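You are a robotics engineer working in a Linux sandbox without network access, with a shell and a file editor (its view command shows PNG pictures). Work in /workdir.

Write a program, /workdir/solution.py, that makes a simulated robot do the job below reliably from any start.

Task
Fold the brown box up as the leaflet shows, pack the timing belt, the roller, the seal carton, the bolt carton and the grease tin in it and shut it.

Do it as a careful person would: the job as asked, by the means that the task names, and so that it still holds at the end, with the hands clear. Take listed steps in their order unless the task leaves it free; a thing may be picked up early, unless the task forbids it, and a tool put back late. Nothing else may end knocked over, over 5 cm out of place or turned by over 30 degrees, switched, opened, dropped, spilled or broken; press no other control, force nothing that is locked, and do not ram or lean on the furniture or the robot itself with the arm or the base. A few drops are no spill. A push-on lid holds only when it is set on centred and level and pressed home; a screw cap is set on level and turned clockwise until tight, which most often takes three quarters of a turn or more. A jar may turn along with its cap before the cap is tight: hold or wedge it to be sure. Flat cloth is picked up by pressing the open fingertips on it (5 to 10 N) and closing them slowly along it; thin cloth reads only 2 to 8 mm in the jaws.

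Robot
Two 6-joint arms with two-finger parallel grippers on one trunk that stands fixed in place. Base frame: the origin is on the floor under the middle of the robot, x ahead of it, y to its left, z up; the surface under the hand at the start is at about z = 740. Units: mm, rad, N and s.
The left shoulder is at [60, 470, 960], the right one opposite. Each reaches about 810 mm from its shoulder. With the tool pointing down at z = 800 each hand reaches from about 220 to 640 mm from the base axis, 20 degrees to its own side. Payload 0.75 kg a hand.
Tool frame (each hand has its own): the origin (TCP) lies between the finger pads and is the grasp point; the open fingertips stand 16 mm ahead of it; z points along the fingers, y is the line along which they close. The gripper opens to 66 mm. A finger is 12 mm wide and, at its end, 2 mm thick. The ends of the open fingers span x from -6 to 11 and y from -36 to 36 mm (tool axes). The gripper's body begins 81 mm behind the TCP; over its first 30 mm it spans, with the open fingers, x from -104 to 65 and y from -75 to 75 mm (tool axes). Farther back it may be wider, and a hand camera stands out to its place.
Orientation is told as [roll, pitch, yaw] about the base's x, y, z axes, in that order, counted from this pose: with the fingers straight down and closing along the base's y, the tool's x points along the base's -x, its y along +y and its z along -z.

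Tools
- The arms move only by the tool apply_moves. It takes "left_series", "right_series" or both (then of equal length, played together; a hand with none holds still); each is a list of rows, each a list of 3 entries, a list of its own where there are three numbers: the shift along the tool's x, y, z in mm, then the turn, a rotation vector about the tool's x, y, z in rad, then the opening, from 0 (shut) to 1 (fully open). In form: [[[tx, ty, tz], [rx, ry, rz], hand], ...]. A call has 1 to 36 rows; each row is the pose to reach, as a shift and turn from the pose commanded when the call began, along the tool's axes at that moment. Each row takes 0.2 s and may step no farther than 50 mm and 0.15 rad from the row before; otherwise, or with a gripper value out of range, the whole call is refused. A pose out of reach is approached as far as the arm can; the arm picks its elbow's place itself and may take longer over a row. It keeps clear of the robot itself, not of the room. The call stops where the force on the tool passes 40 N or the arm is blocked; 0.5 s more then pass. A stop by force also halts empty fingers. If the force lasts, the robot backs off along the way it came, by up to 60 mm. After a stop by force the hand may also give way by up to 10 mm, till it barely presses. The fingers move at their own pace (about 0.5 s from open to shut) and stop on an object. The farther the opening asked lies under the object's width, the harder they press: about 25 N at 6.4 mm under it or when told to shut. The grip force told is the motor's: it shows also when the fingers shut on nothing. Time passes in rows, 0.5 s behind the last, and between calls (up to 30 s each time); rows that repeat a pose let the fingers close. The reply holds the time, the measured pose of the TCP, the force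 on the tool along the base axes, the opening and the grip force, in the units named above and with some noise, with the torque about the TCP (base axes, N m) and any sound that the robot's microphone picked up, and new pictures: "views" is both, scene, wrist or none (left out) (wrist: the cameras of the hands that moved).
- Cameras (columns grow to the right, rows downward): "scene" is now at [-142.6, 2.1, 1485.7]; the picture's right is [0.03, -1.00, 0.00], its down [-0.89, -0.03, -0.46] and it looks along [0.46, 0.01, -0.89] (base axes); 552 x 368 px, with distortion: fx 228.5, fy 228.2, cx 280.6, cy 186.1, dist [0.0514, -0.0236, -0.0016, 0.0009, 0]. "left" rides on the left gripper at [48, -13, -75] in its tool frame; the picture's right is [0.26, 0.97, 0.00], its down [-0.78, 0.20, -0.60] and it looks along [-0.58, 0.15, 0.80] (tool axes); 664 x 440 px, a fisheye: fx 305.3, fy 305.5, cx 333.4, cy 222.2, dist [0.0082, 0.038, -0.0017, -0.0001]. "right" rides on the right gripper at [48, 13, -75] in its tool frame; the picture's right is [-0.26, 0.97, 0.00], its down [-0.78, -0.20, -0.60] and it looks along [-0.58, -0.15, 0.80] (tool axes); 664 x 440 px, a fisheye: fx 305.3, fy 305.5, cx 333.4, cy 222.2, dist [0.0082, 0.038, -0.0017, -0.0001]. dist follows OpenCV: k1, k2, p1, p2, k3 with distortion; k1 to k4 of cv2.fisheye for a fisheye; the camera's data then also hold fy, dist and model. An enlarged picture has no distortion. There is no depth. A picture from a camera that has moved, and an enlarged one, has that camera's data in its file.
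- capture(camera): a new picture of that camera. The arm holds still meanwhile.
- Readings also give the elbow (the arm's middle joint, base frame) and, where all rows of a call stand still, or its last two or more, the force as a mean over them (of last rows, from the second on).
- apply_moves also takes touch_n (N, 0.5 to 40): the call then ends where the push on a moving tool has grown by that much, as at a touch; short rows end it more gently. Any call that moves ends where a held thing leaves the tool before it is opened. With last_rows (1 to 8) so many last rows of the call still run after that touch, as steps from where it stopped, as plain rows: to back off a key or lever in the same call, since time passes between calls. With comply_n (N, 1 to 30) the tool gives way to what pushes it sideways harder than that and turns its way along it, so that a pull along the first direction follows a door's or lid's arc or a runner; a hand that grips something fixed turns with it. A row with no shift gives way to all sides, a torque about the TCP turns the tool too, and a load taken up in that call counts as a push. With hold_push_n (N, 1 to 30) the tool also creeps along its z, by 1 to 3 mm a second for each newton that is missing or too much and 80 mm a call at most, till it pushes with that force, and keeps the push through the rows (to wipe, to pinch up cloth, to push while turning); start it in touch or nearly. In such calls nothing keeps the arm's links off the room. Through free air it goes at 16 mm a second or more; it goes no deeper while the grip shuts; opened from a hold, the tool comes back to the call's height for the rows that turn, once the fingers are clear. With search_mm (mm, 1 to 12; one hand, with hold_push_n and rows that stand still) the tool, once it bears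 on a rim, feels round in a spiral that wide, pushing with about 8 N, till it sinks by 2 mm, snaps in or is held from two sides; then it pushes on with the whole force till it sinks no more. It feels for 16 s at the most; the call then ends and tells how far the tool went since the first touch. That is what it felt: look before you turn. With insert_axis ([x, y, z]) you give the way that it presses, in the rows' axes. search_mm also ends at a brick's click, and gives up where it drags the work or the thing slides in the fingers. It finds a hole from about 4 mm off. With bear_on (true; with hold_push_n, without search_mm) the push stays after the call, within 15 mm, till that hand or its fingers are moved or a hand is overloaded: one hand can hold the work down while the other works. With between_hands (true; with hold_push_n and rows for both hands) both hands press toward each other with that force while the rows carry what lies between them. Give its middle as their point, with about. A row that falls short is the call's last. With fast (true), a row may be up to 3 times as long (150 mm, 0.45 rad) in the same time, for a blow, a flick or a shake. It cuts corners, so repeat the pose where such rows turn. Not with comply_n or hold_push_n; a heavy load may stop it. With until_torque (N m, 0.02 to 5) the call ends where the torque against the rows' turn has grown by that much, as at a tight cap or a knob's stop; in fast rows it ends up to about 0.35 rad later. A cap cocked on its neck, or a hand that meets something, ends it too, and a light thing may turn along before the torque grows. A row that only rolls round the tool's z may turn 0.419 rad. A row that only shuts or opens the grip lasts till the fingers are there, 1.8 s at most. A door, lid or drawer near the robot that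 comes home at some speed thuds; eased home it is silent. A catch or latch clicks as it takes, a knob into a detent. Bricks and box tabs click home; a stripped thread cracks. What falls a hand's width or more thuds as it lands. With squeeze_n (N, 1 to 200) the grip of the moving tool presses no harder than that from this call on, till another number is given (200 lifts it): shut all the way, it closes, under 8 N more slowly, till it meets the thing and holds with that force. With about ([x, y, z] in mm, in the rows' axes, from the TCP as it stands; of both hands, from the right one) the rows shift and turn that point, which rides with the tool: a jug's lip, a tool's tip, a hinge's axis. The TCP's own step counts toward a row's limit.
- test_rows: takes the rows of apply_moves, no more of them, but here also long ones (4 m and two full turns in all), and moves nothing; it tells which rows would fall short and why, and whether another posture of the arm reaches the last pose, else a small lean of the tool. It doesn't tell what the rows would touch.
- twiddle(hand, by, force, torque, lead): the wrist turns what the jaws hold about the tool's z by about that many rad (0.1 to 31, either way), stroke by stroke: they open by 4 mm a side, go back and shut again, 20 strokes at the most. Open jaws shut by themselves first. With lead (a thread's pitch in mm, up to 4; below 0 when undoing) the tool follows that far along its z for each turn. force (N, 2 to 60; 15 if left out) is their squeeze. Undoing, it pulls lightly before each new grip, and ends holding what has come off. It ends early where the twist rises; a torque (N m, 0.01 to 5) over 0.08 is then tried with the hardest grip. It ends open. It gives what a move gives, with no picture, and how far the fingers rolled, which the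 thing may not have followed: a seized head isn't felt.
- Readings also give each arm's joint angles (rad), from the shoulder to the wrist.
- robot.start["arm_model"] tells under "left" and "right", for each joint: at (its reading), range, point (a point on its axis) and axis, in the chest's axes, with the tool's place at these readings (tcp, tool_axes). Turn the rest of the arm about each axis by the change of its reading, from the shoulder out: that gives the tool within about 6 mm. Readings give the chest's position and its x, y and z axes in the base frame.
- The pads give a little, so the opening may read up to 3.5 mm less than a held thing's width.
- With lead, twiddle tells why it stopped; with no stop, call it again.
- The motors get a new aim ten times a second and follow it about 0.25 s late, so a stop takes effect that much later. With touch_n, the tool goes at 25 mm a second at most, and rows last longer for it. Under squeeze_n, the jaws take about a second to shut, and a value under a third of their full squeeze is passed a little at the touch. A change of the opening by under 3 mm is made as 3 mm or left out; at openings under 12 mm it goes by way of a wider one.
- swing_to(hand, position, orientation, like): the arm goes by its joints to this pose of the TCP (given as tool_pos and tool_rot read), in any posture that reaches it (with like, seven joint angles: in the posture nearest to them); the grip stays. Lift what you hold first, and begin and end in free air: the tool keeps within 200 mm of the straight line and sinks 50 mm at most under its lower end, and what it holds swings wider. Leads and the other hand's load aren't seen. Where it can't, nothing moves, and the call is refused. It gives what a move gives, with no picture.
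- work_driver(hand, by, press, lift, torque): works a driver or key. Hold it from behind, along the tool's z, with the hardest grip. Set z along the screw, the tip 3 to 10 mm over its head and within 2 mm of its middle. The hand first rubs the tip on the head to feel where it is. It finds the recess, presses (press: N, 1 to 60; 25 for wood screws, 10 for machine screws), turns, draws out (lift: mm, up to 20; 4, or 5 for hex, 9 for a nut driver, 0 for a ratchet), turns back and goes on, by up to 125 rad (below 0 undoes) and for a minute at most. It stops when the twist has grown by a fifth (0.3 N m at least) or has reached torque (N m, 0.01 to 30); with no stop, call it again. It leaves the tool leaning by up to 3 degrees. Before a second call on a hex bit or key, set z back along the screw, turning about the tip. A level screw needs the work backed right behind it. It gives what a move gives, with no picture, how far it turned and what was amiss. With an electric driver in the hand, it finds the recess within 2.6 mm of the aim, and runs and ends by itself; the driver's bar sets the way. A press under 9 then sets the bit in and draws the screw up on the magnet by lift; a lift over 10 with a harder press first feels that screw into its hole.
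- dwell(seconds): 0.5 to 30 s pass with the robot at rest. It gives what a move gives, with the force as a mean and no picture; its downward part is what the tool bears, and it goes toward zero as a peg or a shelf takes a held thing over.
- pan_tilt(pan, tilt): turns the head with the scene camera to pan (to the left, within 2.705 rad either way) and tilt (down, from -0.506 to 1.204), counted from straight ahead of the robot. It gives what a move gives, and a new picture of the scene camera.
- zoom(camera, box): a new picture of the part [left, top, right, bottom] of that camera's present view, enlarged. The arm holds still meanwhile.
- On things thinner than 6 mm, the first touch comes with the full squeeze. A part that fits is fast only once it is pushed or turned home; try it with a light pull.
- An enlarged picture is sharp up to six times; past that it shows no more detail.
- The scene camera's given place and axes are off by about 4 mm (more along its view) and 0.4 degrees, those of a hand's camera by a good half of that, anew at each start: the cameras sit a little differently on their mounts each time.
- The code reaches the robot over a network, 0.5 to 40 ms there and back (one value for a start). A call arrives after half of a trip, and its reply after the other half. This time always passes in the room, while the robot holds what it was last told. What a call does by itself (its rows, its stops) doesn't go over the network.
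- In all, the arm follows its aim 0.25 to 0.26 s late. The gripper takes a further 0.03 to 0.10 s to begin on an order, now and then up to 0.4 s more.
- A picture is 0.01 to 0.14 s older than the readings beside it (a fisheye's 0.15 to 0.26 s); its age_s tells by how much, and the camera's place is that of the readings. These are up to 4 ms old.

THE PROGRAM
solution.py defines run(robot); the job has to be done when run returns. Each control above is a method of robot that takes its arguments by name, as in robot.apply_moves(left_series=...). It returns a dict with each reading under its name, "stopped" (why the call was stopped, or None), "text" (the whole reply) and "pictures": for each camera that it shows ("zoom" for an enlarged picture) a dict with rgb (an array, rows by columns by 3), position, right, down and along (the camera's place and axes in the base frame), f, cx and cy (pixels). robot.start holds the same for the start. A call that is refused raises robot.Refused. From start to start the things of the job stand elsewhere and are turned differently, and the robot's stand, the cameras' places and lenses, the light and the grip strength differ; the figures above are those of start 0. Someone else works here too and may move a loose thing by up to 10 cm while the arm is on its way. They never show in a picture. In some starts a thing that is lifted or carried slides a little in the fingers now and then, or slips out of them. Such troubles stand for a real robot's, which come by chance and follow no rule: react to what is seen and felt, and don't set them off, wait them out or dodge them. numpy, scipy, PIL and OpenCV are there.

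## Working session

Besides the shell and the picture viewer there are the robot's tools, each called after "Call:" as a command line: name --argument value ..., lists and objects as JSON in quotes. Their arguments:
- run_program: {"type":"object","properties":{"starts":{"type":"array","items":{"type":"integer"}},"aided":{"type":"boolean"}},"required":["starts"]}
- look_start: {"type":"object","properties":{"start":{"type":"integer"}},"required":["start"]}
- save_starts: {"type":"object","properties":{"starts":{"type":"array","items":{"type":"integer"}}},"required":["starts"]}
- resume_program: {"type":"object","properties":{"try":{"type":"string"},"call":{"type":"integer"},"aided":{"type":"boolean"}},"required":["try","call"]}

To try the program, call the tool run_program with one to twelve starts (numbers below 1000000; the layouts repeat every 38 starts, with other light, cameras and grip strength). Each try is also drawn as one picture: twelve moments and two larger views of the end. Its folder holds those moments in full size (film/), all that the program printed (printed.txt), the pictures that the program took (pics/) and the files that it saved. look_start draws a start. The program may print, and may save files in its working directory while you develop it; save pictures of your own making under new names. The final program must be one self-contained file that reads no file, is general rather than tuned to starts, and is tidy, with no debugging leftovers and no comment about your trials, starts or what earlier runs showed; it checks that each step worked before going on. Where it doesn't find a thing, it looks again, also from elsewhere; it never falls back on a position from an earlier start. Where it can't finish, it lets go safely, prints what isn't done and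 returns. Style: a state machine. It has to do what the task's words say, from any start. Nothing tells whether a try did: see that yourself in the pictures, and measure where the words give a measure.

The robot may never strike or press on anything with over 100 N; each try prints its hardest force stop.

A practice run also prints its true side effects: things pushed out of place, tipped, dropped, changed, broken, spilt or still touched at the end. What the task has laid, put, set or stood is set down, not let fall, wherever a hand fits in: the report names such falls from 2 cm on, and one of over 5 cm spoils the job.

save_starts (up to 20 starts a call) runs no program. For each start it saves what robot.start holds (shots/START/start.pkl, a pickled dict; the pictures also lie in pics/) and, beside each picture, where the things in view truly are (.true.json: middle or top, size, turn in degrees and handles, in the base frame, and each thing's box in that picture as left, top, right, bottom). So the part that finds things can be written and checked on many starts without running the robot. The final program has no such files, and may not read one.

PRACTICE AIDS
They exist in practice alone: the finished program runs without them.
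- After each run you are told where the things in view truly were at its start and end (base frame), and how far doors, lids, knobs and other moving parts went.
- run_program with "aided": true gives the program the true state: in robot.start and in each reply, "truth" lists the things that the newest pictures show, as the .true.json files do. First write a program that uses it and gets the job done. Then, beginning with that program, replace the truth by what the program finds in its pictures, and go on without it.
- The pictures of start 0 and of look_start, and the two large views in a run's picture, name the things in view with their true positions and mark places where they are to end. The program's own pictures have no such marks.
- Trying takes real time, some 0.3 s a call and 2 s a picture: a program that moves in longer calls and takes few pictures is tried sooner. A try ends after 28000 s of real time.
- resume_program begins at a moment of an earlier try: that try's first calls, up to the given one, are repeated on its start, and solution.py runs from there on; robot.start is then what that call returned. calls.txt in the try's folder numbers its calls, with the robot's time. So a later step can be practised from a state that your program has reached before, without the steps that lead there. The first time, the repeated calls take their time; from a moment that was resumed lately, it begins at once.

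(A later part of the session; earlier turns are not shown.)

```bash
cd /workdir; sed -n 1,430p src/p5_skills.py
```

```text
# ------------------------------------------------------------------------------------------- using the hands

class Hands:
    """Moves that every step needs."""

    def __init__(self, body, bench):
        self.body, self.bench = body, bench
        self.left, self.right = body.arms

    def easiest(self, arm, options, ways, liking=lambda option: 0):
        """The option whose ways the arm takes with the most room to spare."""
        solids = self.bench.solids()
        ease, option = max(((arm.ease(ways(option), solids) + liking(option), option) for option in options),
                           key=lambda entry: entry[0])
        if ease < -0.5:
            raise Trouble(f'the {arm.name} hand cannot get to its work')
        return option

    def approach(self, arm, way, finger=0, height=70):
        """Go to a pose from straight above."""
        above = Way(np.r_[way.tip[:2], max(way.tip[2], TABLE + height)], way.axes, way.opening)
        arm.travel(above, self.bench.solids(box=True), finger)
        if way.tip[2] < above.tip[2]:
            arm.move(way, finger=finger)

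    def lift_off(self, arm, height=80, opening=None):
        """Stop pushing, then rise."""
        tip, opening = arm.tip(), arm.row.opening if opening is None else opening
        arm.move(Way(tip, arm.axes, opening), Way(np.r_[tip[:2], max(tip[2], TABLE + height)], arm.axes, opening),
                 squeeze_n=200)

    def park(self, *arms):
        for arm in arms or self.body.arms:
            rest = Way(np.array([280, -arm.sign * 500, 1020]), FINGERS_DOWN, OPEN)
            if np.linalg.norm(arm.tip() - rest.tip) > 30:
                arm.travel(rest, self.bench.solids(box=self.bench.box is not None))

    def withdraw(self, arm):
        """Let go of whatever the hand touches and back it out of the work."""
        opening = min(OPEN, arm.width + 12) if arm.width > 1.5 else 0
        arm.load = arm.load[:0]
        tip, back = arm.tip(), -arm.axes[:, 2]
        arm.row = arm.row._replace(opening=opening)
        for way_out in back / max(back[2], 0.5), UP:
            ways = [Way(tip, arm.axes, opening, rows=3), Way(tip + way_out * max(20, TABLE + 90 - tip[2]), arm.axes, opening)]
            if all(arm.solve(way) is not None for way in ways):
                return arm.move(*ways, squeeze_n=200)
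        arm.wait(0.6, squeeze_n=200)

    def hold(self, arm, y, closing, lean, opening, force):
        """Pin the blank to the table with both fingertips at Y = y, the wrist leaning along Y."""
        box = self.bench.box
        way = Way(box.at(0, y, 4 + 5 * abs(np.sin(np.radians(lean)))), box.tool(closing, lean * EY), opening)
        self.approach(arm, way._replace(tip=way.tip + 10 * UP))
        arm.bear(way, force)
        if arm.tip()[2] > way.tip[2] + 8:
            raise Trouble(f'the {arm.name} hand came down on something')

    def peer(self, arm, y, *loose, height=90):
        """Measure the box with this hand's camera above its middle line. Notices if the box has moved away."""
        box = self.bench.box

        def ways(option):
            side, lean = option
            return [Way(box.at(0, y, height), box.tool(side * EX, -side * lean * EY), OPEN)]

        def near(option):
            q = arm.solve(ways(option)[0])
            return 0 if q is None else -0.1 * np.abs(q - arm.row.joints).max() + 0.002 * option[1]

        arm.travel(ways(self.easiest(arm, product((1, -1), (15, 0, -15)), ways, liking=near))[0],
                   self.bench.solids(box=True))
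        self.bench.look(*loose, arm=arm)
        if np.linalg.norm(self.bench.box.origin - box.origin) > 20:
            raise Trouble('the box has been moved')
        return self.bench.box.angles

    def drag(self, goal):
        """Slide the blank over the table with the fingertips of both hands."""
        box, press, ends, bias = self.bench.box, -17 * UP, {}, {}
        beyond = box.changed((goal.place - box.place) * (1.1, 1.1, 1.25))
        for arm, y in (self.right, -25), (self.left, 235):
            def ways(option):
                x, closing, lean = option
                return [Way(pose.at(x, y, 4), pose.tool(closing * EY, -lean * EX), OPEN, press) for pose in (box, beyond)]

            options = product((-40, 0, 40), (1, -1), (0, 15))
            start, _ = ends[arm] = ways(self.easiest(arm, options, ways, liking=lambda o: -0.002 * (abs(o[0]) + o[2])))
            self.approach(arm, start._replace(tip=start.tip + 10 * UP, push=ZERO))
        self.body.play({arm: arm.line([start], step=5) for arm, (start, _) in ends.items()})
        if any(arm.tip()[2] > TABLE + 14 for arm in ends):
            raise Trouble('a hand came down on something')
        shift = {arm: end.tip - start.tip for arm, (start, end) in ends.items()}
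        origin = {arm: arm.tip() for arm in ends}
        for share in (0.55, 0.85, 1, 1):
            plans = {}
            for arm, (start, end) in ends.items():
                axes = rotation(share * rotation_vector(end.axes @ start.axes.T)) @ start.axes
                pull = 5.5 * shift[arm] / max(np.linalg.norm(shift[arm]), 8)
                way = Way(start.tip + share * shift[arm] + bias.get(arm, ZERO), axes, OPEN, press + pull)
                plans[arm] = way._replace(rows=2 + int(max(map(np.linalg.norm, shift.values())) * (1.1 - share) / 8))
            self.body.play({arm: arm.line([way]) for arm, way in plans.items()})
            for arm in ends:
                bias[arm] = bias.get(arm, ZERO) + (origin[arm] + share * shift[arm] - arm.tip()) * (0.7, 0.7, 0)
        self.body.play({arm: arm.line([Way(arm.tip(), arm.axes, OPEN, press, 2), Way(arm.tip(), arm.axes, OPEN, rows=3),
                                       Way(arm.tip() + 70 * UP, arm.axes, OPEN)]) for arm in ends})
        self.bench.move_box(goal.changed(angles=box.angles))


# A flap that lies flat at first: a point on its crease, the way in from there, its length, the wrist's lean,
# the crease's stiffness in N m per rad, how far below the flap's edge the finger pushes, how far it is overfolded.
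Flap = namedtuple('Flap', 'name hinge inward length lean stiffness depth overfold')


class Folding(Hands):
    """Ways of bending the card."""

    def finger_for(self, arm, ways):
        """Which finger (1 or -1) goes on the inner side; the camera is best on the hand's low side."""
        return self.easiest(arm, (1, -1), ways, liking=lambda inner: -0.01 * np.sign(ways(inner)[0].axes[2, 0]))

    def pinch(self, arm, flap, angle, vigour, inset=10, farthest=45):
        """Press one finger down inside the crease, push the other against the flap's edge and roll the edge up."""
        box = self.bench.box
        anchor, press = box.at(*(flap.hinge + inset * flap.inward)) + 4 * UP, -10 * UP

        def edge(bend):
            c, s = heading(bend)
            return np.array([inset + flap.length * c + 1.5 * s, flap.length * s - 1.5 * c - 1.5])

        def way(inner, tilt, width, under=0):
            axes = rotation(np.cross(UP, box.axes @ flap.inward) * np.radians(tilt)) @ box.tool(inner * flap.inward, flap.lean)
            return Way(anchor - inner * axes[:, 1] * under / 2, axes, width - under, press)

        def middle(way, inner):
            return way._replace(tip=way.tip - inner * way.axes[:, 1] * way.opening / 2)

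        inner = self.finger_for(arm, lambda side: [middle(way(side, tilt, 55), side) for tilt in (-2, 20, 45)])
        wide, heights = min(OPEN, inset + flap.length + 8), []
        self.approach(arm, Way(anchor + 12 * UP, way(inner, -6, wide).axes, wide), inner, height=60)
        for finger, probe in (-inner, way(inner, -6, wide)._replace(tip=anchor + 3.5 * UP)), (inner, way(inner, 1, wide)):
            arm.move(probe, probe._replace(rows=2), finger=inner, step=5)
            heights.append(arm.tip(finger)[2])
        level = np.degrees((heights[0] - heights[1]) / wide) - 0.4
        up_finger = edge(angle) @ heading(90 + level)
        width = edge(angle) @ heading(level) - 0.087 * up_finger
        arm.move(way(inner, level, wide), way(inner, level, width + 1), finger=inner)
        press = -20 * UP + vigour * box.axes @ flap.inward
        arm.move(way(inner, level, width), way(inner, level, width - 3, 6), finger=inner, squeeze_n=vigour + 4)
        up_finger, stroke = up_finger if angle > 5 else -1, []
        for bend in np.arange(angle + 5, 150, 5):
            out, up = edge(bend)
            lifted = np.degrees(np.arctan2(up, out) - np.arcsin(up_finger / np.hypot(out, up)))
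            if lifted <= farthest:
                tilt, reached = lifted, bend
                stroke.append(way(inner, tilt, edge(bend) @ heading(tilt) - 0.087 * up_finger - 3, 6))
        arm.move(*stroke, finger=inner)
        press = -12 * UP
        arm.move(way(inner, tilt, OPEN), finger=inner, squeeze_n=200)
        back = way(inner, tilt / 2, OPEN)
        arm.move(back, back._replace(push=ZERO), Way(anchor + 50 * UP, back.axes, OPEN), finger=inner)
        return max(angle, spring_back(reached))

    def sweep(self, arm, flap, start, top):
        """Push a flap that already stands up a little round its crease with one finger, as far as `top`."""
        box = self.bench.box
        hinge, inward = box.at(*flap.hinge[:2], CARD / 2), box.axes @ flap.inward
        bent, bias = start / 0.68 + 15, np.zeros(3)

        def directions(angle):
            c, s = heading(angle)
            return UP * s - inward * c, UP * c + inward * s

        def way(inner, angle):
            along, normal = directions(angle)
            depth = max(np.interp(angle, (25, 70), (0, flap.depth)), min(start / 3, 6))
            tip = hinge + flap.length * along - 1.5 * normal - depth * directions(max(angle, 85))[0]
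            force = 1000 * flap.stiffness * spring(angle, bent) / (flap.length - depth * (angle > 85))
            force += np.interp(angle, (133, 145, 160), (0, 5, 8)) * ('side' in flap.name)
            return Way(tip + bias, box.tool(inner * flap.inward, flap.lean), OPEN,
                       force * normal - along * np.interp(angle, (30, 65), (8, 0)))

        inner = self.finger_for(arm, lambda side: [
            way(side, angle)._replace(tip=way(side, angle).tip + 33 * inward) for angle in (start, 90, top)])
        first = way(inner, start)
        outside_flap = Way(first.tip - 9 * inward, first.axes, OPEN, rows=2)
        self.approach(arm, Way(outside_flap.tip + 8 * UP, first.axes, OPEN), -inner)
        arm.move(outside_flap, first._replace(push=first.push / 2, rows=3), first._replace(rows=2), finger=-inner)
        angle = start
        for goal in (30, 60, 90, top - 30, top - 12, top - 4, top, top, top):
            if angle <= goal <= top:
                arm.move(*(way(inner, a) for a in np.linspace(angle, goal, int((goal - angle) / 6) + 2)[1:]), finger=-inner)
                angle = goal
                if angle >= 60 and np.linalg.norm(arm.force) < 18:
                    error, (along, normal) = way(inner, angle).tip - bias - arm.tip(-inner), directions(angle)
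                    bias += 0.9 * normal * (error @ normal) + 0.3 * along * (error @ along) * (angle >= 90)
        arm.wait(2)
        rest, bent = max(start, spring_back(top)), max(bent, top)
        for goal in np.linspace(top, rest, 3)[1:]:
            bias *= 0.3
            arm.move(*(way(inner, a) for a in np.linspace(angle, goal, 6)[1:]), finger=-inner)
            angle = goal
        clear = way(inner, rest).tip - 12 * inward
        arm.move(Way(clear, first.axes, OPEN), Way(clear + 50 * UP, first.axes, OPEN), finger=-inner)
        return rest

    def raise_flap(self, arm, flap, least, viewpoint, carried=()):
        """Bend a flap until it rests at `least` or more. `carried` are creases that may bend along with it."""
        top, vigour = flap.overfold, 10
        for rounds_left in reversed(range(8)):
            angle = self.peer(arm, viewpoint, flap.name, *carried)[flap.name]
            if angle >= least:
                return
            if not rounds_left:
                break
            if angle < 24:
                angle, vigour = self.pinch(arm, flap, angle * (angle > 4), vigour), min(16, vigour + 2 * (angle < 4))
            else:
                angle, top = self.sweep(arm, flap, angle, top), min(top + 3, flap.overfold + 8)
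            self.bench.expect(**{flap.name: angle}, **dict.fromkeys(carried, -36 * (angle > 80)))
        raise Trouble(f'the {flap.name} does not stay up')

    def turn_ear(self, arm, side, row, start, top):
        """Push an ear (at X = side, Y = row, each 1 or -1) in round its upright crease with one finger."""
        box, finger, bias, bent = self.bench.box, -side * row, np.zeros(3), start / 0.68 + 15
        root = box.at(side * 103, row * EAR_Y, 17)

        def directions(angle):
            c, s = heading(angle)
            return box.axes @ (-side * s, row * c, 0), box.axes @ (-side * c, -row * s, 0)

        def way(angle, lean):
            (along, normal), (c, s) = directions(angle), heading(angle)
            tip = root + 45 * along - (1.5 + 4.2 * abs(s) + 2 * max(0, -c)) * normal - np.interp(angle, (40, 140), (0, 4)) * UP
            return Way(tip + bias, box.tool(-row * EX, row * lean * EY), OPEN, normal * 130 * spring(angle, bent) / 45)

        def between_fingers(lean):
            return [way(a, lean)._replace(tip=way(a, lean).tip - side * 33 * box.axes[:, 0]) for a in (start, 60, top)]

        lean = self.easiest(arm, (27, 35, 42, 48), between_fingers, liking=lambda lean: -0.015 * lean)
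        beside = Way(way(start, lean).tip - 20 * directions(start)[1], way(start, lean).axes, OPEN)
        self.approach(arm, beside, finger)
        bias += beside.tip - arm.tip(finger)
        angle = start - 4
        arm.move(way(angle, lean), finger=finger)
        for goal in (0, 30, 70, top - 38, top - 18, top - 6, top):
            if goal > angle:
                arm.move(*(way(a, lean) for a in np.linspace(angle, goal, int((goal - angle) / 9) + 2)[1:]), finger=finger)
                angle, along, error = goal, directions(goal)[0], way(goal, lean).tip - bias - arm.tip(finger)
                bias += 0.8 * error - 0.5 * along * (error @ along)
        arm.wait(2)
        rest, bent = spring_back(top), top
        for goal in (top - 25, rest - 13):
            bias *= 0.3
            arm.move(*(way(a, lean) for a in np.linspace(angle, goal, 5)[1:]), finger=finger)
            angle = goal
        arm.move(Way(way(angle, lean).tip - 65 * beside.axes[:, 2], beside.axes, OPEN), finger=finger)
        return rest

    def roll_front(self, arm, x):
        """Lift the inner wall's edge and roll the front wall up and over the ears."""
        box, bias = self.bench.box, np.zeros(3)
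        start = np.array([box.angles[name] for name in FRONT])

        def way(angles, lean, opening, depth, force, forward):
            turns = np.cumsum(np.maximum(angles, start))
            end = (-HALF_Y, 1.5) + (heading(turns).T * (-1, 1)).T @ (WALL, WALL_TOP, INNER_WALL)
            normal = heading(turns[2])[::-1]
            back = heading(max(turns[2], 113 - lean) if turns[2] < 100 else turns[2]) * (-1, 1)
            y, z = end - 1.5 * normal - depth * back - (np.interp(turns[2], (150, 200), (2, 0)), 0)
            return Way(box.at(x, y, max(z, 3)) + bias, box.tool(EY, -lean * EY), opening,
                       box.axes @ np.r_[0, force * normal + (forward, 0)])

        stages = [stage for stage in FRONT_ROLL if sum(stage[0]) > start.sum() - 15]
        first = way(start, *stages[0][1:3], 9, 0, 0)
        behind = np.r_[0, -heading(start.sum())[::-1]] if start.sum() > 60 else -EY
        self.approach(arm, Way(first.tip + 12 * box.axes @ behind, first.axes, first.opening), 1, height=60)
        arm.move(first, finger=1, step=8)
        for *stage, trim in stages:
            arm.move(way(*stage), finger=1, step=8, turn=0.06)
            error = way(*stage).tip - arm.tip(1)
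            bias += trim * (error - bias) if trim >= 0 else (2 - error[2]) * UP

    def shove_front(self, arm, x):
        """Stand a front wall that has sprung back upright again: one finger pushes it, the other bears on the inner wall."""
        box = self.bench.box
        behind = Way(box.at(x, -140, 26), box.tool(EY, -30 * EY), OPEN)
        self.approach(arm, behind, -1)
        upright = behind._replace(tip=box.at(x, -96, 38), push=4 * box.axes[:, 1])
        arm.move(upright, upright._replace(axes=box.tool(EY), opening=42), finger=-1, step=6, turn=0.06)

    def squeeze_front(self, arm, x):
        """Close the fingers over both walls; then stroke the inner wall down until its tabs click into their slots."""
        box = self.bench.box

        def way(y, z, opening, pull=0, press=0, rows=None):
            return Way(box.at(x, y, z), box.tool(EY), opening, -box.axes @ (0, pull, press), rows)

        arm.move(way(-80, 22, 40), way(-80, 8, 40))
        for pull in (0, 8, 16, 24):
            if arm.width > 11:
                arm.move(way(-84.5, 13 if pull else 8, 0, pull, rows=4))
                arm.wait(1)
        if arm.width > 12:
            raise Trouble('the inner wall did not come down')
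        for _ in range(3):
            if not self.body.clicks:
                arm.move(way(-88, 12, 0, rows=2), way(-88, 12, 16, rows=4), way(-88, 22, 16, rows=4))
                arm.move(way(-88, 19, 0, press=6), way(-88, 7, 0, press=15, rows=8))
                arm.move(way(-88, 7, 0, press=5), way(-88, 7, 16, rows=4))
        self.lift_off(arm, opening=30)

    def press_front(self, arm):
        """Push the front wall's top down with both fingertips, harder and harder."""
        box = self.bench.box

        def ways(closing):
            return [Way(box.at(0, -87, 52), box.tool(closing * EX), OPEN)]

        way = ways(self.easiest(arm, (1, -1), ways))[0]
        self.approach(arm, way._replace(tip=way.tip + 35 * UP), height=80)
        aim = arm.descend(way, (25, 15, 8))
        for force in (4, 13, 21, 27):
            arm.move(aim._replace(push=-force * UP, rows=3))
        arm.move(aim._replace(rows=3), aim._replace(tip=aim.tip + 30 * UP))

    def steady(self, arm):
        """Take hold of a side wall and press the box down on the table."""
        box = self.bench.box

        def ways(option):
            side, closing = option
            return [Way(box.at(side * HALF_X, -35, 32), box.tool(closing * EX, -35 * EY), 22)]

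        way = ways(self.easiest(arm, product((1, -1), (1, -1)), ways, liking=lambda option: 0.1 * option[0]))[0]
        self.approach(arm, way._replace(tip=way.tip + 40 * UP))
        way = arm.descend(way, (30, 20, 8))
        arm.move(way, way._replace(opening=0, rows=7), way._replace(opening=0, push=-10 * UP), squeeze_n=15)
        if not 1 < arm.width < 5:
            raise Trouble('the side wall is not in the fingers')

    def lift_lid(self, arm):
        """Take the lid by its near wing and bend it up, so that a finger fits under it."""
        box = self.bench.box

        def way(bend, opening=0):
            return Way(box.at(-WING_X, *lid_point(0.56 * bend, 0.44 * bend, 125, 20.5)), box.tool(-EX, -0.25 * bend * EY),
                       opening, UP * (bend > 0))

        self.approach(arm, way(0, 26))
        arm.move(way(0)._replace(rows=7), squeeze_n=12)
        arm.move(*map(way, np.arange(7.5, 76, 7.5)))
        arm.wait(1)
        arm.move(*(way(bend)._replace(push=ZERO) for bend in (65, 55, 45, 35)))
        self.lift_off(arm, 200, 26)

    def peg(self, back, lid, along, lean, force=0):
        """The shut fingertips behind the lid, this far along it; their flank bears on its edge while it is low."""
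        box, flank = self.bench.box, 102 - lean
        point = lid_point(back, lid, along, -6)
        if flank > back + lid:
            point = lid_point(back, lid, LID, -6) - (LID - along) * heading(flank)
        return Way(box.at(0, *point), box.tool(-EX, lean * EY), 0, box.axes @ np.r_[0, force * heading(back + lid + 90)])

    def swing_lid(self, arm, stages):
        """Push the lid up and over from behind, through those of these stages that lie ahead of it."""
        box = self.bench.box
        back, lid = box.angles['back wall'], box.angles['lid']
        ahead = [stage for stage in stages if sum(stage[:2]) > back + lid + 5] or stages[-1:]
        first = self.peg(back, lid, *ahead[0][2:4])
        behind = box.axes @ np.r_[0, heading(max(0, back + lid - 90))]
        arm.travel(Way(first.tip + 50 * behind, first.axes, 0), self.bench.solids(box=True))
        arm.move(first, *(self.peg(*stage) for stage in ahead), step=15)
        arm.wait(4)
        self.bench.expect(back_wall=90, lid=stages[-1][1])

    def tuck_flap(self, arm, backstop):
        """With one finger on the lid and one on the flap, bend the flap in and steer it down behind the front wall."""
        box, opening, bias = self.bench.box, 48, np.zeros(3)

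        def on_flap(lid, flap, radius=28):
            return lid_point(90, lid, LID, 0) + radius * heading(90 + lid + flap) + 2 * heading(lid + flap)

        def way(lid, front, forward=0, down=1):
            along = [lid_point(90, lid, s, -2.5) for s in np.arange(100, LID, 0.25)]
            rear = min(along, key=lambda p: abs(np.linalg.norm(p - front) - opening) + 1000 * (p[0] < front[0]))
            lean = np.degrees(np.arctan2(*(rear - front)[::-1]))
            return Way(box.at(0, *rear) + bias, box.tool(EY, -lean * EY), opening, box.axes @ (0, forward, -down))

        first = way(72, on_flap(72, min(48, box.angles['flap'] - 6)))
        arm.travel(Way(first.tip + 60 * UP, first.axes, opening), self.bench.solids(box=True), 1)
        bias += arm.descend(first._replace(push=ZERO), (45, 30, 15), 1).tip - first.tip
        arm.move(first._replace(tip=first.tip + bias), finger=1, step=5)

        stop = Way(box.at(0, 106, 38), box.tool(-EX, 45 * EY), 0)
        backstop.move(Way(backstop.tip() + 10 * UP, stop.axes, 0), stop._replace(tip=stop.tip + 45 * UP))
        stop = backstop.descend(stop, (30, 15))
        backstop.move(stop, Way(stop.tip - 8.5 * box.axes[:, 1], stop.axes, 0, -2.5 * box.axes[:, 1], 4))

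        stages = [(72, on_flap(72, 60), 2), (72, on_flap(72, 80), 2), (72, on_flap(72, 103), 2),
                  (76, on_flap(76, 103, 26), 2), (80, (-79, 60), 2), (83, (-85, 59)), (87, (-89, 56), 0, 2),
                  (90, (-89, 52), 0, 4), (90, (-89, 52), 0, 6)]
        for stage in stages:
            arm.move(way(*stage), finger=1, step=5, turn=0.04)
            bias += 0.4 * (way(*stage).tip - bias - arm.tip(1))
        arm.shift(80 * UP)
        backstop.move(Way(backstop.tip() + box.axes @ (0, 30, 10), stop.axes, 0), step=5)
        self.bench.expect(back_wall=90, lid=90, flap=90)


# The front wall's, its top's and the inner wall's angles; the wrist's lean; the opening; how far behind the edge
# the finger pushes; the push on the card and the push toward the box; the share of the error that is taken up.
FRONT_ROLL = (
    ((10, 12, 10), 46, 0, 8, 1, 2, 0),
    ((24, 15, 22), 46, 0, 8, 2, 2, 0.7),
    ((45, 17, 24), 44, 20, 8, 3, 0, 0),
    ((60, 20, 25), 42, 50, 8, 3, 0, 0.7),
    ((70, 26, 27), 40, 66, 8, 3, 0, 0.7),
    ((75, 36, 33), 35, 66, 8, 3, 0, 0.7),
    ((78, 50, 44), 28, 66, 8, 4, 0, 0),
    ((80, 64, 54), 17, 58, 8, 5, 0, 0),
    ((83, 75, 63), 10, 44, 9, 5, 0, -1),
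    ((86, 84, 73), 5, 27, 10, 4, 2, -1),
    ((90, 90, 90), 0, 5, 12, 0, 3, 0),
)
# The back wall's and the lid's angles, how far along the lid the fingertips are, the wrist's lean, the push.
LID_UP = ((28, 10, 150, 48, 1), (47, 13, 150, 48, 1), (62, 14, 150, 48, 1), (76, 14, 140, 48, 1), (90, 12, 130, 45, 1))
LID_OVER = (*LID_UP, (90, 35, 120, 42, 1), (90, 48, 115, 42, 1), (90, 58, 100, 44, 1), (90, 70, 70, 48, 2))
```

```bash
cd /workdir; cat src/p6_job.py
```

```text
# ------------------------------------------------------------------------------------------- the job

LOCKED = (*FRONT, 'far side', 'near side', 'far front ear', 'near front ear')
TRIES = 7


class Job(Folding, Carrying):
    """The state machine. A state that works leads to the next; one that fails leads by 'recover' back to itself."""

    def __init__(self, robot):
        body = Body(robot)
        super().__init__(body, Bench(body))
        self.states = {
            'survey the table': self.survey,
            'calibrate the arms': self.calibrate,
            **{f'raise the {end} side': partial(self.side, end) for end in ('far', 'near')},
            **{f'fold the {end} {row} ear in': partial(self.ear, end, row)
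               for end in ('near', 'far') for row in ('back', 'front')},
            'bend the inner wall': self.inner_wall,
            'lock the front wall': self.front,
            **{f'raise the {end} wing': partial(self.wing, end) for end in ('far', 'near')},
            'raise the flap': self.flap,
            'slide the box between the hands': partial(self.bring, (370, -15, 0), (350, -35, -0.07), (390, 5, 0.07)),
            **{f'pack the {name}': partial(self.pack, name) for name in KINDS},
            'raise the lid': self.raise_lid,
            'shut the box': self.shut,
        }
        self.todo, self.failures = list(self.states), Counter()

    def run(self):
        state = self.todo[0]
        while state != 'end':
            state = self.recover() if state == 'recover' else self.attempt(state)
        print('Not done: ' + ', '.join(self.todo) + '.' if self.todo else 'The box is folded, packed and shut.')

    def attempt(self, state):
        try:
            self.states[state]()
        except (Trouble, self.body.robot.Refused) as trouble:
            print(f'Failed to {state}: {trouble}.')
            self.failures[state] += 1
            return 'recover'
        self.todo.remove(state)
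        return self.todo[0] if self.todo else 'end'

    def recover(self):
        """Take the hands out of the work; then try again, or give up."""
        for _ in range(3):
            try:
                for arm in sorted(self.body.arms, key=lambda arm: -arm.tip()[2]):
                    if arm.tip()[2] < TABLE + 240:
                        self.withdraw(arm)
                self.park()
                break
            except (Trouble, self.body.robot.Refused) as trouble:
                print(f'Failed to clear the hands: {trouble}.')
        return self.todo[0] if self.failures[self.todo[0]] < TRIES else 'end'

    # ---- getting ready

    def survey(self):
        self.park()
        self.bench.survey()

    def calibrate(self):
        """Photograph the flat blank from many poses of each hand; this tells the joints' and cameras' errors."""
        bench, random = self.bench, np.random.default_rng(sum(self.failures.values()))
        views = [bench.look()]
        for arm, span in (self.right, (-170, 30)), (self.left, (30, 280)):
            ways, solids = [], bench.solids(box=True)
            for x, y, z, turn, way_of_lean, lean in random.uniform((-130, span[0], 60, -50, -25, 0),
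                                                                   (110, span[1], 150, 140, 115, 40), (300, 6)):
                axes = tool_axes(np.r_[heading(90 + arm.sign * turn), 0], -lean * np.r_[heading(arm.sign * way_of_lean), 0])
                way = Way(bench.box.at(x, y, z), axes, OPEN)
                if len(ways) < 10 and arm.ease([way], solids, room=40) > 0.8:
                    ways.append(way)
            for way in sorted(ways, key=lambda way: arm.solve(way)[5]):
                arm.travel(way, solids, margin=25)
                views.append(bench.wrist(arm))
            self.park(arm)
        before = bench.box
        bench.look()
        if np.linalg.norm(bench.box.origin - before.origin) > 3:
            raise Trouble('the blank has been moved')
        bench.box, bench.errors = fit_cameras(views, bench.box)
        for arm in self.body.arms:
            arm.set_offsets(bench.errors[arm.name][6:])
        bench.survey()
        for name in KINDS.keys() - bench.items.keys():
            self.locate(name)

    def bring(self, goal, low, high, areas=()):
        """Drag the box to `goal` unless it stands between `low` and `high`; clear its way and these areas of items."""
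        bench = self.bench
        for _ in range(12):
            self.park()
            bench.spot(bench.look())
            place = bench.box.place
            there = np.all((place >= low) & (place <= high))
            boxes = [bench.box.changed(share * (goal - place) * (not there)) for share in np.linspace(0.2, 1, 5)]
            in_way = [item for item in bench.items.values() if intrudes(item, boxes[-1], areas)
                      or not there and any(intrudes(item, box, BLANK) for box in boxes)]
            if in_way:
                self.put_aside(self.locate(in_way[0].name), boxes)
            elif there:
                return
            else:
                self.drag(boxes[-1])
        raise Trouble('the box does not come to its place')

    def prepare(self, near=0, far=142, turn=0):
        """Make room for folding work that reaches this far from the box's middle toward and away from the robot."""
        low, high = max(PLATFORM_EDGE + near, 345), min(self.bench.leaflet[0] - far, 412)
        low = min(low, high - 8)
        spare = min(7, (high - low) / 2)
        self.bring((np.clip(402, low + spare, high - spare), -60, turn), (low, -75, turn - 0.05), (high, -45, turn + 0.05),
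                   ELBOW_ROOM)

    def release(self, holder):
        self.park(holder.other)
        self.lift_off(holder)

    # ---- folding

    @staticmethod
    def side_flap(end):
        return Flap(f'{end} side', np.array([SIDES[end] * HALF_X, -50, 0]), -SIDES[end] * EX, WALL, -10 * EY, 0.35, 12, 154)

    def side(self, end):
        if end == 'far':
            self.prepare(far=163)
        elif self.bench.leaflet[0] > 548:
            self.prepare(near=211)
        else:
            self.prepare(near=207, far=128, turn=0.09)
        self.hold(self.left, 55, EX, 40, OPEN, 26)
        self.raise_flap(self.right, self.side_flap(end), 84, -80, (f'{end} front ear', f'{end} back ear'))
        self.release(self.left)

    def ear(self, end, row):
        name, arm, y = f'{end} {row} ear', *((self.right, -1) if row == 'front' else (self.left, 1))
        self.prepare(**{end: 158 if end == 'far' else 193})
        if row == 'front':
            self.hold(self.left, 55, EX, 40, OPEN, 26)
        else:
            self.hold(self.right, -20, -EX, -25, 30, 26)
        for top in (146, 149, 152, None):
            angle = self.peer(arm, 115 * y, name)[name]
            if angle > 72:
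                return self.release(arm.other)
            if top:
                self.bench.expect(**{name: self.turn_ear(arm, SIDES[end], y, angle, top + 3 * y)})
        raise Trouble(f'the {name} does not stay in')

    def inner_wall(self):
        self.prepare()
        flap = Flap('inner wall', np.array([-15, -143, 0]), EY, 49.3, ZERO, 0, 0, 0)
        for vigour in (5, 5, 7, 9, 9):
            angles = self.peer(self.right, -160, 'wall top')
            bend = angles['wall top'] + angles['inner wall']
            if bend > 12:
                return
            bend = self.pinch(self.right, flap, bend * (bend > 4), vigour, inset=9, farthest=40)
            self.bench.expect(wall_top=bend / 2, inner_wall=0)
        raise Trouble('the inner wall does not stay up')

    def front_stands(self):
        stands = self.peer(self.right, -110, 'front wall')['front wall'] > 80
        if stands:
            self.bench.expect(**dict.fromkeys(LOCKED, 90))
        elif self.bench.box.angles['wall top'] > 80:
            self.bench.expect(wall_top=55, inner_wall=62)
        return stands

    def front(self):
        bench, right, x = self.bench, self.right, 45
        self.prepare(far=170)
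        self.hold(self.left, 45, EX, 40, 8, 26)
        if self.front_stands():
            self.approach(right, Way(bench.box.at(x, -80, 22), bench.box.tool(EY), 40))
        else:
            for end in SIDES:
                angle = self.peer(right, -80, f'{end} side')[f'{end} side']
                if angle < 88:
                    self.sweep(right, self.side_flap(end), angle, 96)
            angles = self.peer(right, -140, 'wall top', 'inner wall')
            self.body.clicks = 0
            (self.shove_front if sum(map(angles.get, FRONT)) > 130 else self.roll_front)(right, x)
            bench.expect(**dict.fromkeys(LOCKED, 90))
        self.squeeze_front(right, x)
        if not self.front_stands():
            raise Trouble('the front wall sprang open')
        self.press_front(right)
        if not (self.front_stands() and self.body.clicks):
            raise Trouble('the tabs did not click into their slots')
        bench.bent -= set(LOCKED)
        self.release(self.left)

    def wing(self, end):
        self.prepare(*((0, 150) if end == 'far' else (208, 115)))
        self.hold(self.right, 168, EX, -36, 20, 24)
        flap = Flap(f'{end} wing', np.array([SIDES[end] * WING_X, 272, 0]), -SIDES[end] * EX, 40, 4 * EY, 0.28, 10, 155)
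        self.raise_flap(self.left, flap, 86, 290)
        self.release(self.right)

    def flap(self):
        """The flap is bent only part of the way: its spring against the front wall is what keeps the lid shut."""
        self.prepare(far=115)
        self.hold(self.right, 168, EX, -36, 20, 24)
        self.raise_flap(self.left, Flap('flap', np.array([0, 312.7, 0]), -EY, FLAP, ZERO, 0.3, 10, 96), 46, 320)
        self.release(self.right)

    # ---- packing and shutting

    def pack(self, name):
        bench = self.bench
        for attempt in range(6):
            self.park()
            bench.look()
            item = self.locate(name)
            goal = self.slot(item)
            if bench.in_box(item) and np.linalg.norm(item.foot[:2] - goal.foot[:2]) < 9 and bench.wall_gap(item) > 5:
                return
            rating, *how = self.plan(item, self.either_way(goal))
            if bench.in_box(item) and (rating < 0.1 or attempt > 3):
                return
            if rating > 0.1:
                self.carry(item, *how)
            else:
                self.put_aside(item, [self.bench.box])
        raise Trouble(f'the {name} does not get into the box')

    def opening(self):
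        """Measure how far the lid has come round, from 0 (flat on the table) to 180 degrees (shut)."""
        self.bench.look('back wall', 'lid')
        return self.bench.box.angles['back wall'] + self.bench.box.angles['lid']

    def raise_lid(self):
        self.park()
        self.opening()
        self.steady(self.right)
        for _ in range(3):
            if self.opening() > 16:
                break
            self.peer(self.left, 115)
            for side in SIDES.values():
                self.turn_ear(self.left, side, 1, 72, 104)
            self.peer(self.left, 280, 'near wing')
            self.lift_lid(self.left)
            self.bench.expect(back_wall=12, lid=12)
            self.park(self.left)
        else:
            raise Trouble('the lid does not stay up')
        self.swing_lid(self.left, LID_UP)
        self.withdraw(self.right)
        self.left.move(self.peg(70, 8, 140, 48), self.peg(40, 0, 150, 48), self.peg(28, 0, 190, 48), step=15)
        self.bench.expect(back_wall=48, lid=6)
        self.park()
        self.opening()
        if self.bench.box.angles['back wall'] < 20:
            raise Trouble('the back wall did not come up')

    def shut(self):
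        bench = self.bench
        self.park()
        self.opening()
        self.swing_lid(self.left, LID_OVER)
        bench.look('lid')
        self.tuck_flap(self.right, self.left)
        self.park()
        self.right.wait(5)
        bench.look('lid', 'flap')
        if bench.box.angles['back wall'] + bench.box.angles['lid'] < 175 or bench.box.angles['flap'] < 40:
            raise Trouble('the lid does not stay shut')


def run(robot):
    Job(robot).run()
```

```bash
cd /workdir; cat dev/mv.sh; cat dev/ev.sh; ls dev; ls; sh dev/ev.sh 100_start19 | head -70
```

```text
# mv.sh run first last [pattern to drop]
awk -v a=$2 -v b=$3 '$1>=a && $1<=b' /workdir/runs/$1/moves.txt | grep -v -E "${4:-travel|wait}" | sed -E 's/\| [lr]  at [^|]*//; s/\. / /g; s/\.\]/]/g; s/ +/ /g; s/ [a-z_]+:[0-9]+ \|/ |/' | cut -c1-200
# ev.sh RUN [width]: notable events
grep -v '^ *$' /workdir/runs/$1/printed.txt | grep -E '^(Failed|Not done|The box|final|Trace|.*Error)|NOTE|drag\[|tug\[|MISSING|^==' | grep -v "held thing" | sed -E 's/\(the readings.*//; s/  +/ /g; s/stopped in row [0-9]+ //; s/ @call / @/' | awk '/^==/{h=$0; next} {if(h!=""){printf "%s:\n", h; h=""} print}' | cut -c1-${2:-140}
a10.py
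a11.py
a12.py
a13.py
a14.py
a15.py
a16.py
a17.py
a5.py
a6.py
a7.py
a8.py
a9.py
b1.py
b2.py
b3.py
b4.py
base.py
build.sh
c1.py
cal_obs.pkl
cam.py
dbg.py
e1.py
e10.py
e11.py
e12.py
e13.py
e14.py
e15.py
e16.py
e17.py
e18.py
e19.py
e2.py
e20.py
e21.py
e22.py
e23.py
e24.py
e25.py
e26.py
e27.py
e28.py
e29.py
e3.py
e30.py
e31.py
e32.py
e33.py
e34.py
e35.py
e36.py
e37.py
e38.py
e39.py
e4.py
e40.py
e41.py
e5.py
e6.py
e7.py
e8.py
e9.py
ed.py
ev.sh
fold.py
g.sh
h.py
kin.py
last.sh
lib0.py
lid.py
log.sh
mk.sh
mo.py
mont.py
mv.sh
o.png
pack.py
poses.npy
t1.py
t2.py
v1.py
v2.py
x1.py
x2.py
x3.py
x4.py
zm.py
dev
pics
runs
shots
solution.py
src
start0
== raise the far side @57 t=108:
 NOTE[98] (left hand): the force on the tool passed its limit at 40 N drag:1192 bring:1820 prepare:1828
Failed to raise the far side: a move was stopped: (left hand): the force on the tool passed its limit at 40 N 
== raise the far side @103 t=192:
 NOTE[110] (left hand): the force on the tool passed its limit at 40 N drag:1192 bring:1820 prepare:1828
Failed to raise the far side: a move was stopped: (left hand): the force on the tool passed its limit at 40 N 
== raise the far side @115 t=220:
 NOTE[122] (left hand): the force on the tool passed its limit at 40 N drag:1192 bring:1820 prepare:1828
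Failed to raise the far side: a move was stopped: (left hand): the force on the tool passed its limit at 40 N 
== raise the far side @127 t=249:
 drag[138] [400. -60. 0.]
 drag[151] [400. -60. 0.]
 drag[164] [400. -60. 0.]
 drag[177] [400. -60. 0.]
 drag[190] [400. -60. 0.]
== lock the front wall @459 t=897:
 NOTE[468] (left hand): the force on the tool passed its limit at 40 N drag:1192 bring:1820 prepare:1828
Failed to lock the front wall: a move was stopped: (left hand): the force on the tool passed its limit at 40 N 
== lock the front wall @473 t=931:
 drag[484] [393. -60. 0.]
 NOTE[526] heard: click, click squeeze_front:1400 front:1902
== raise the near wing @602 t=1154:
 drag[615] [402. -60. 0.]
== slide the box between the hands @725 t=1382:
 drag[738] [370. -15. 0.]
== pack the roller @764 t=1450:
Failed to pack the roller: a part slipped out of the fingers.
== shut the box @921 t=1709:
The box is folded, packed and shut.
final 
```

```bash
cd /workdir; cat dev/debug.py 2>/dev/null | head -150; cat dev/build.sh
```

```text
cd /workdir; for f in src/p*.py; do python3 -c "import sys; print(open(sys.argv[1]).read().rstrip()+'\n\n')" $f; done | python3 -c "import sys; print(sys.stdin.read().rstrip())" > solution.py
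if [ "$1" != final ]; then cat dev/dbg.py >> solution.py; [ -n "$1" ] && echo "$1" >> solution.py; fi
python3 -c "import runpy; runpy.run_path('solution.py')"
```

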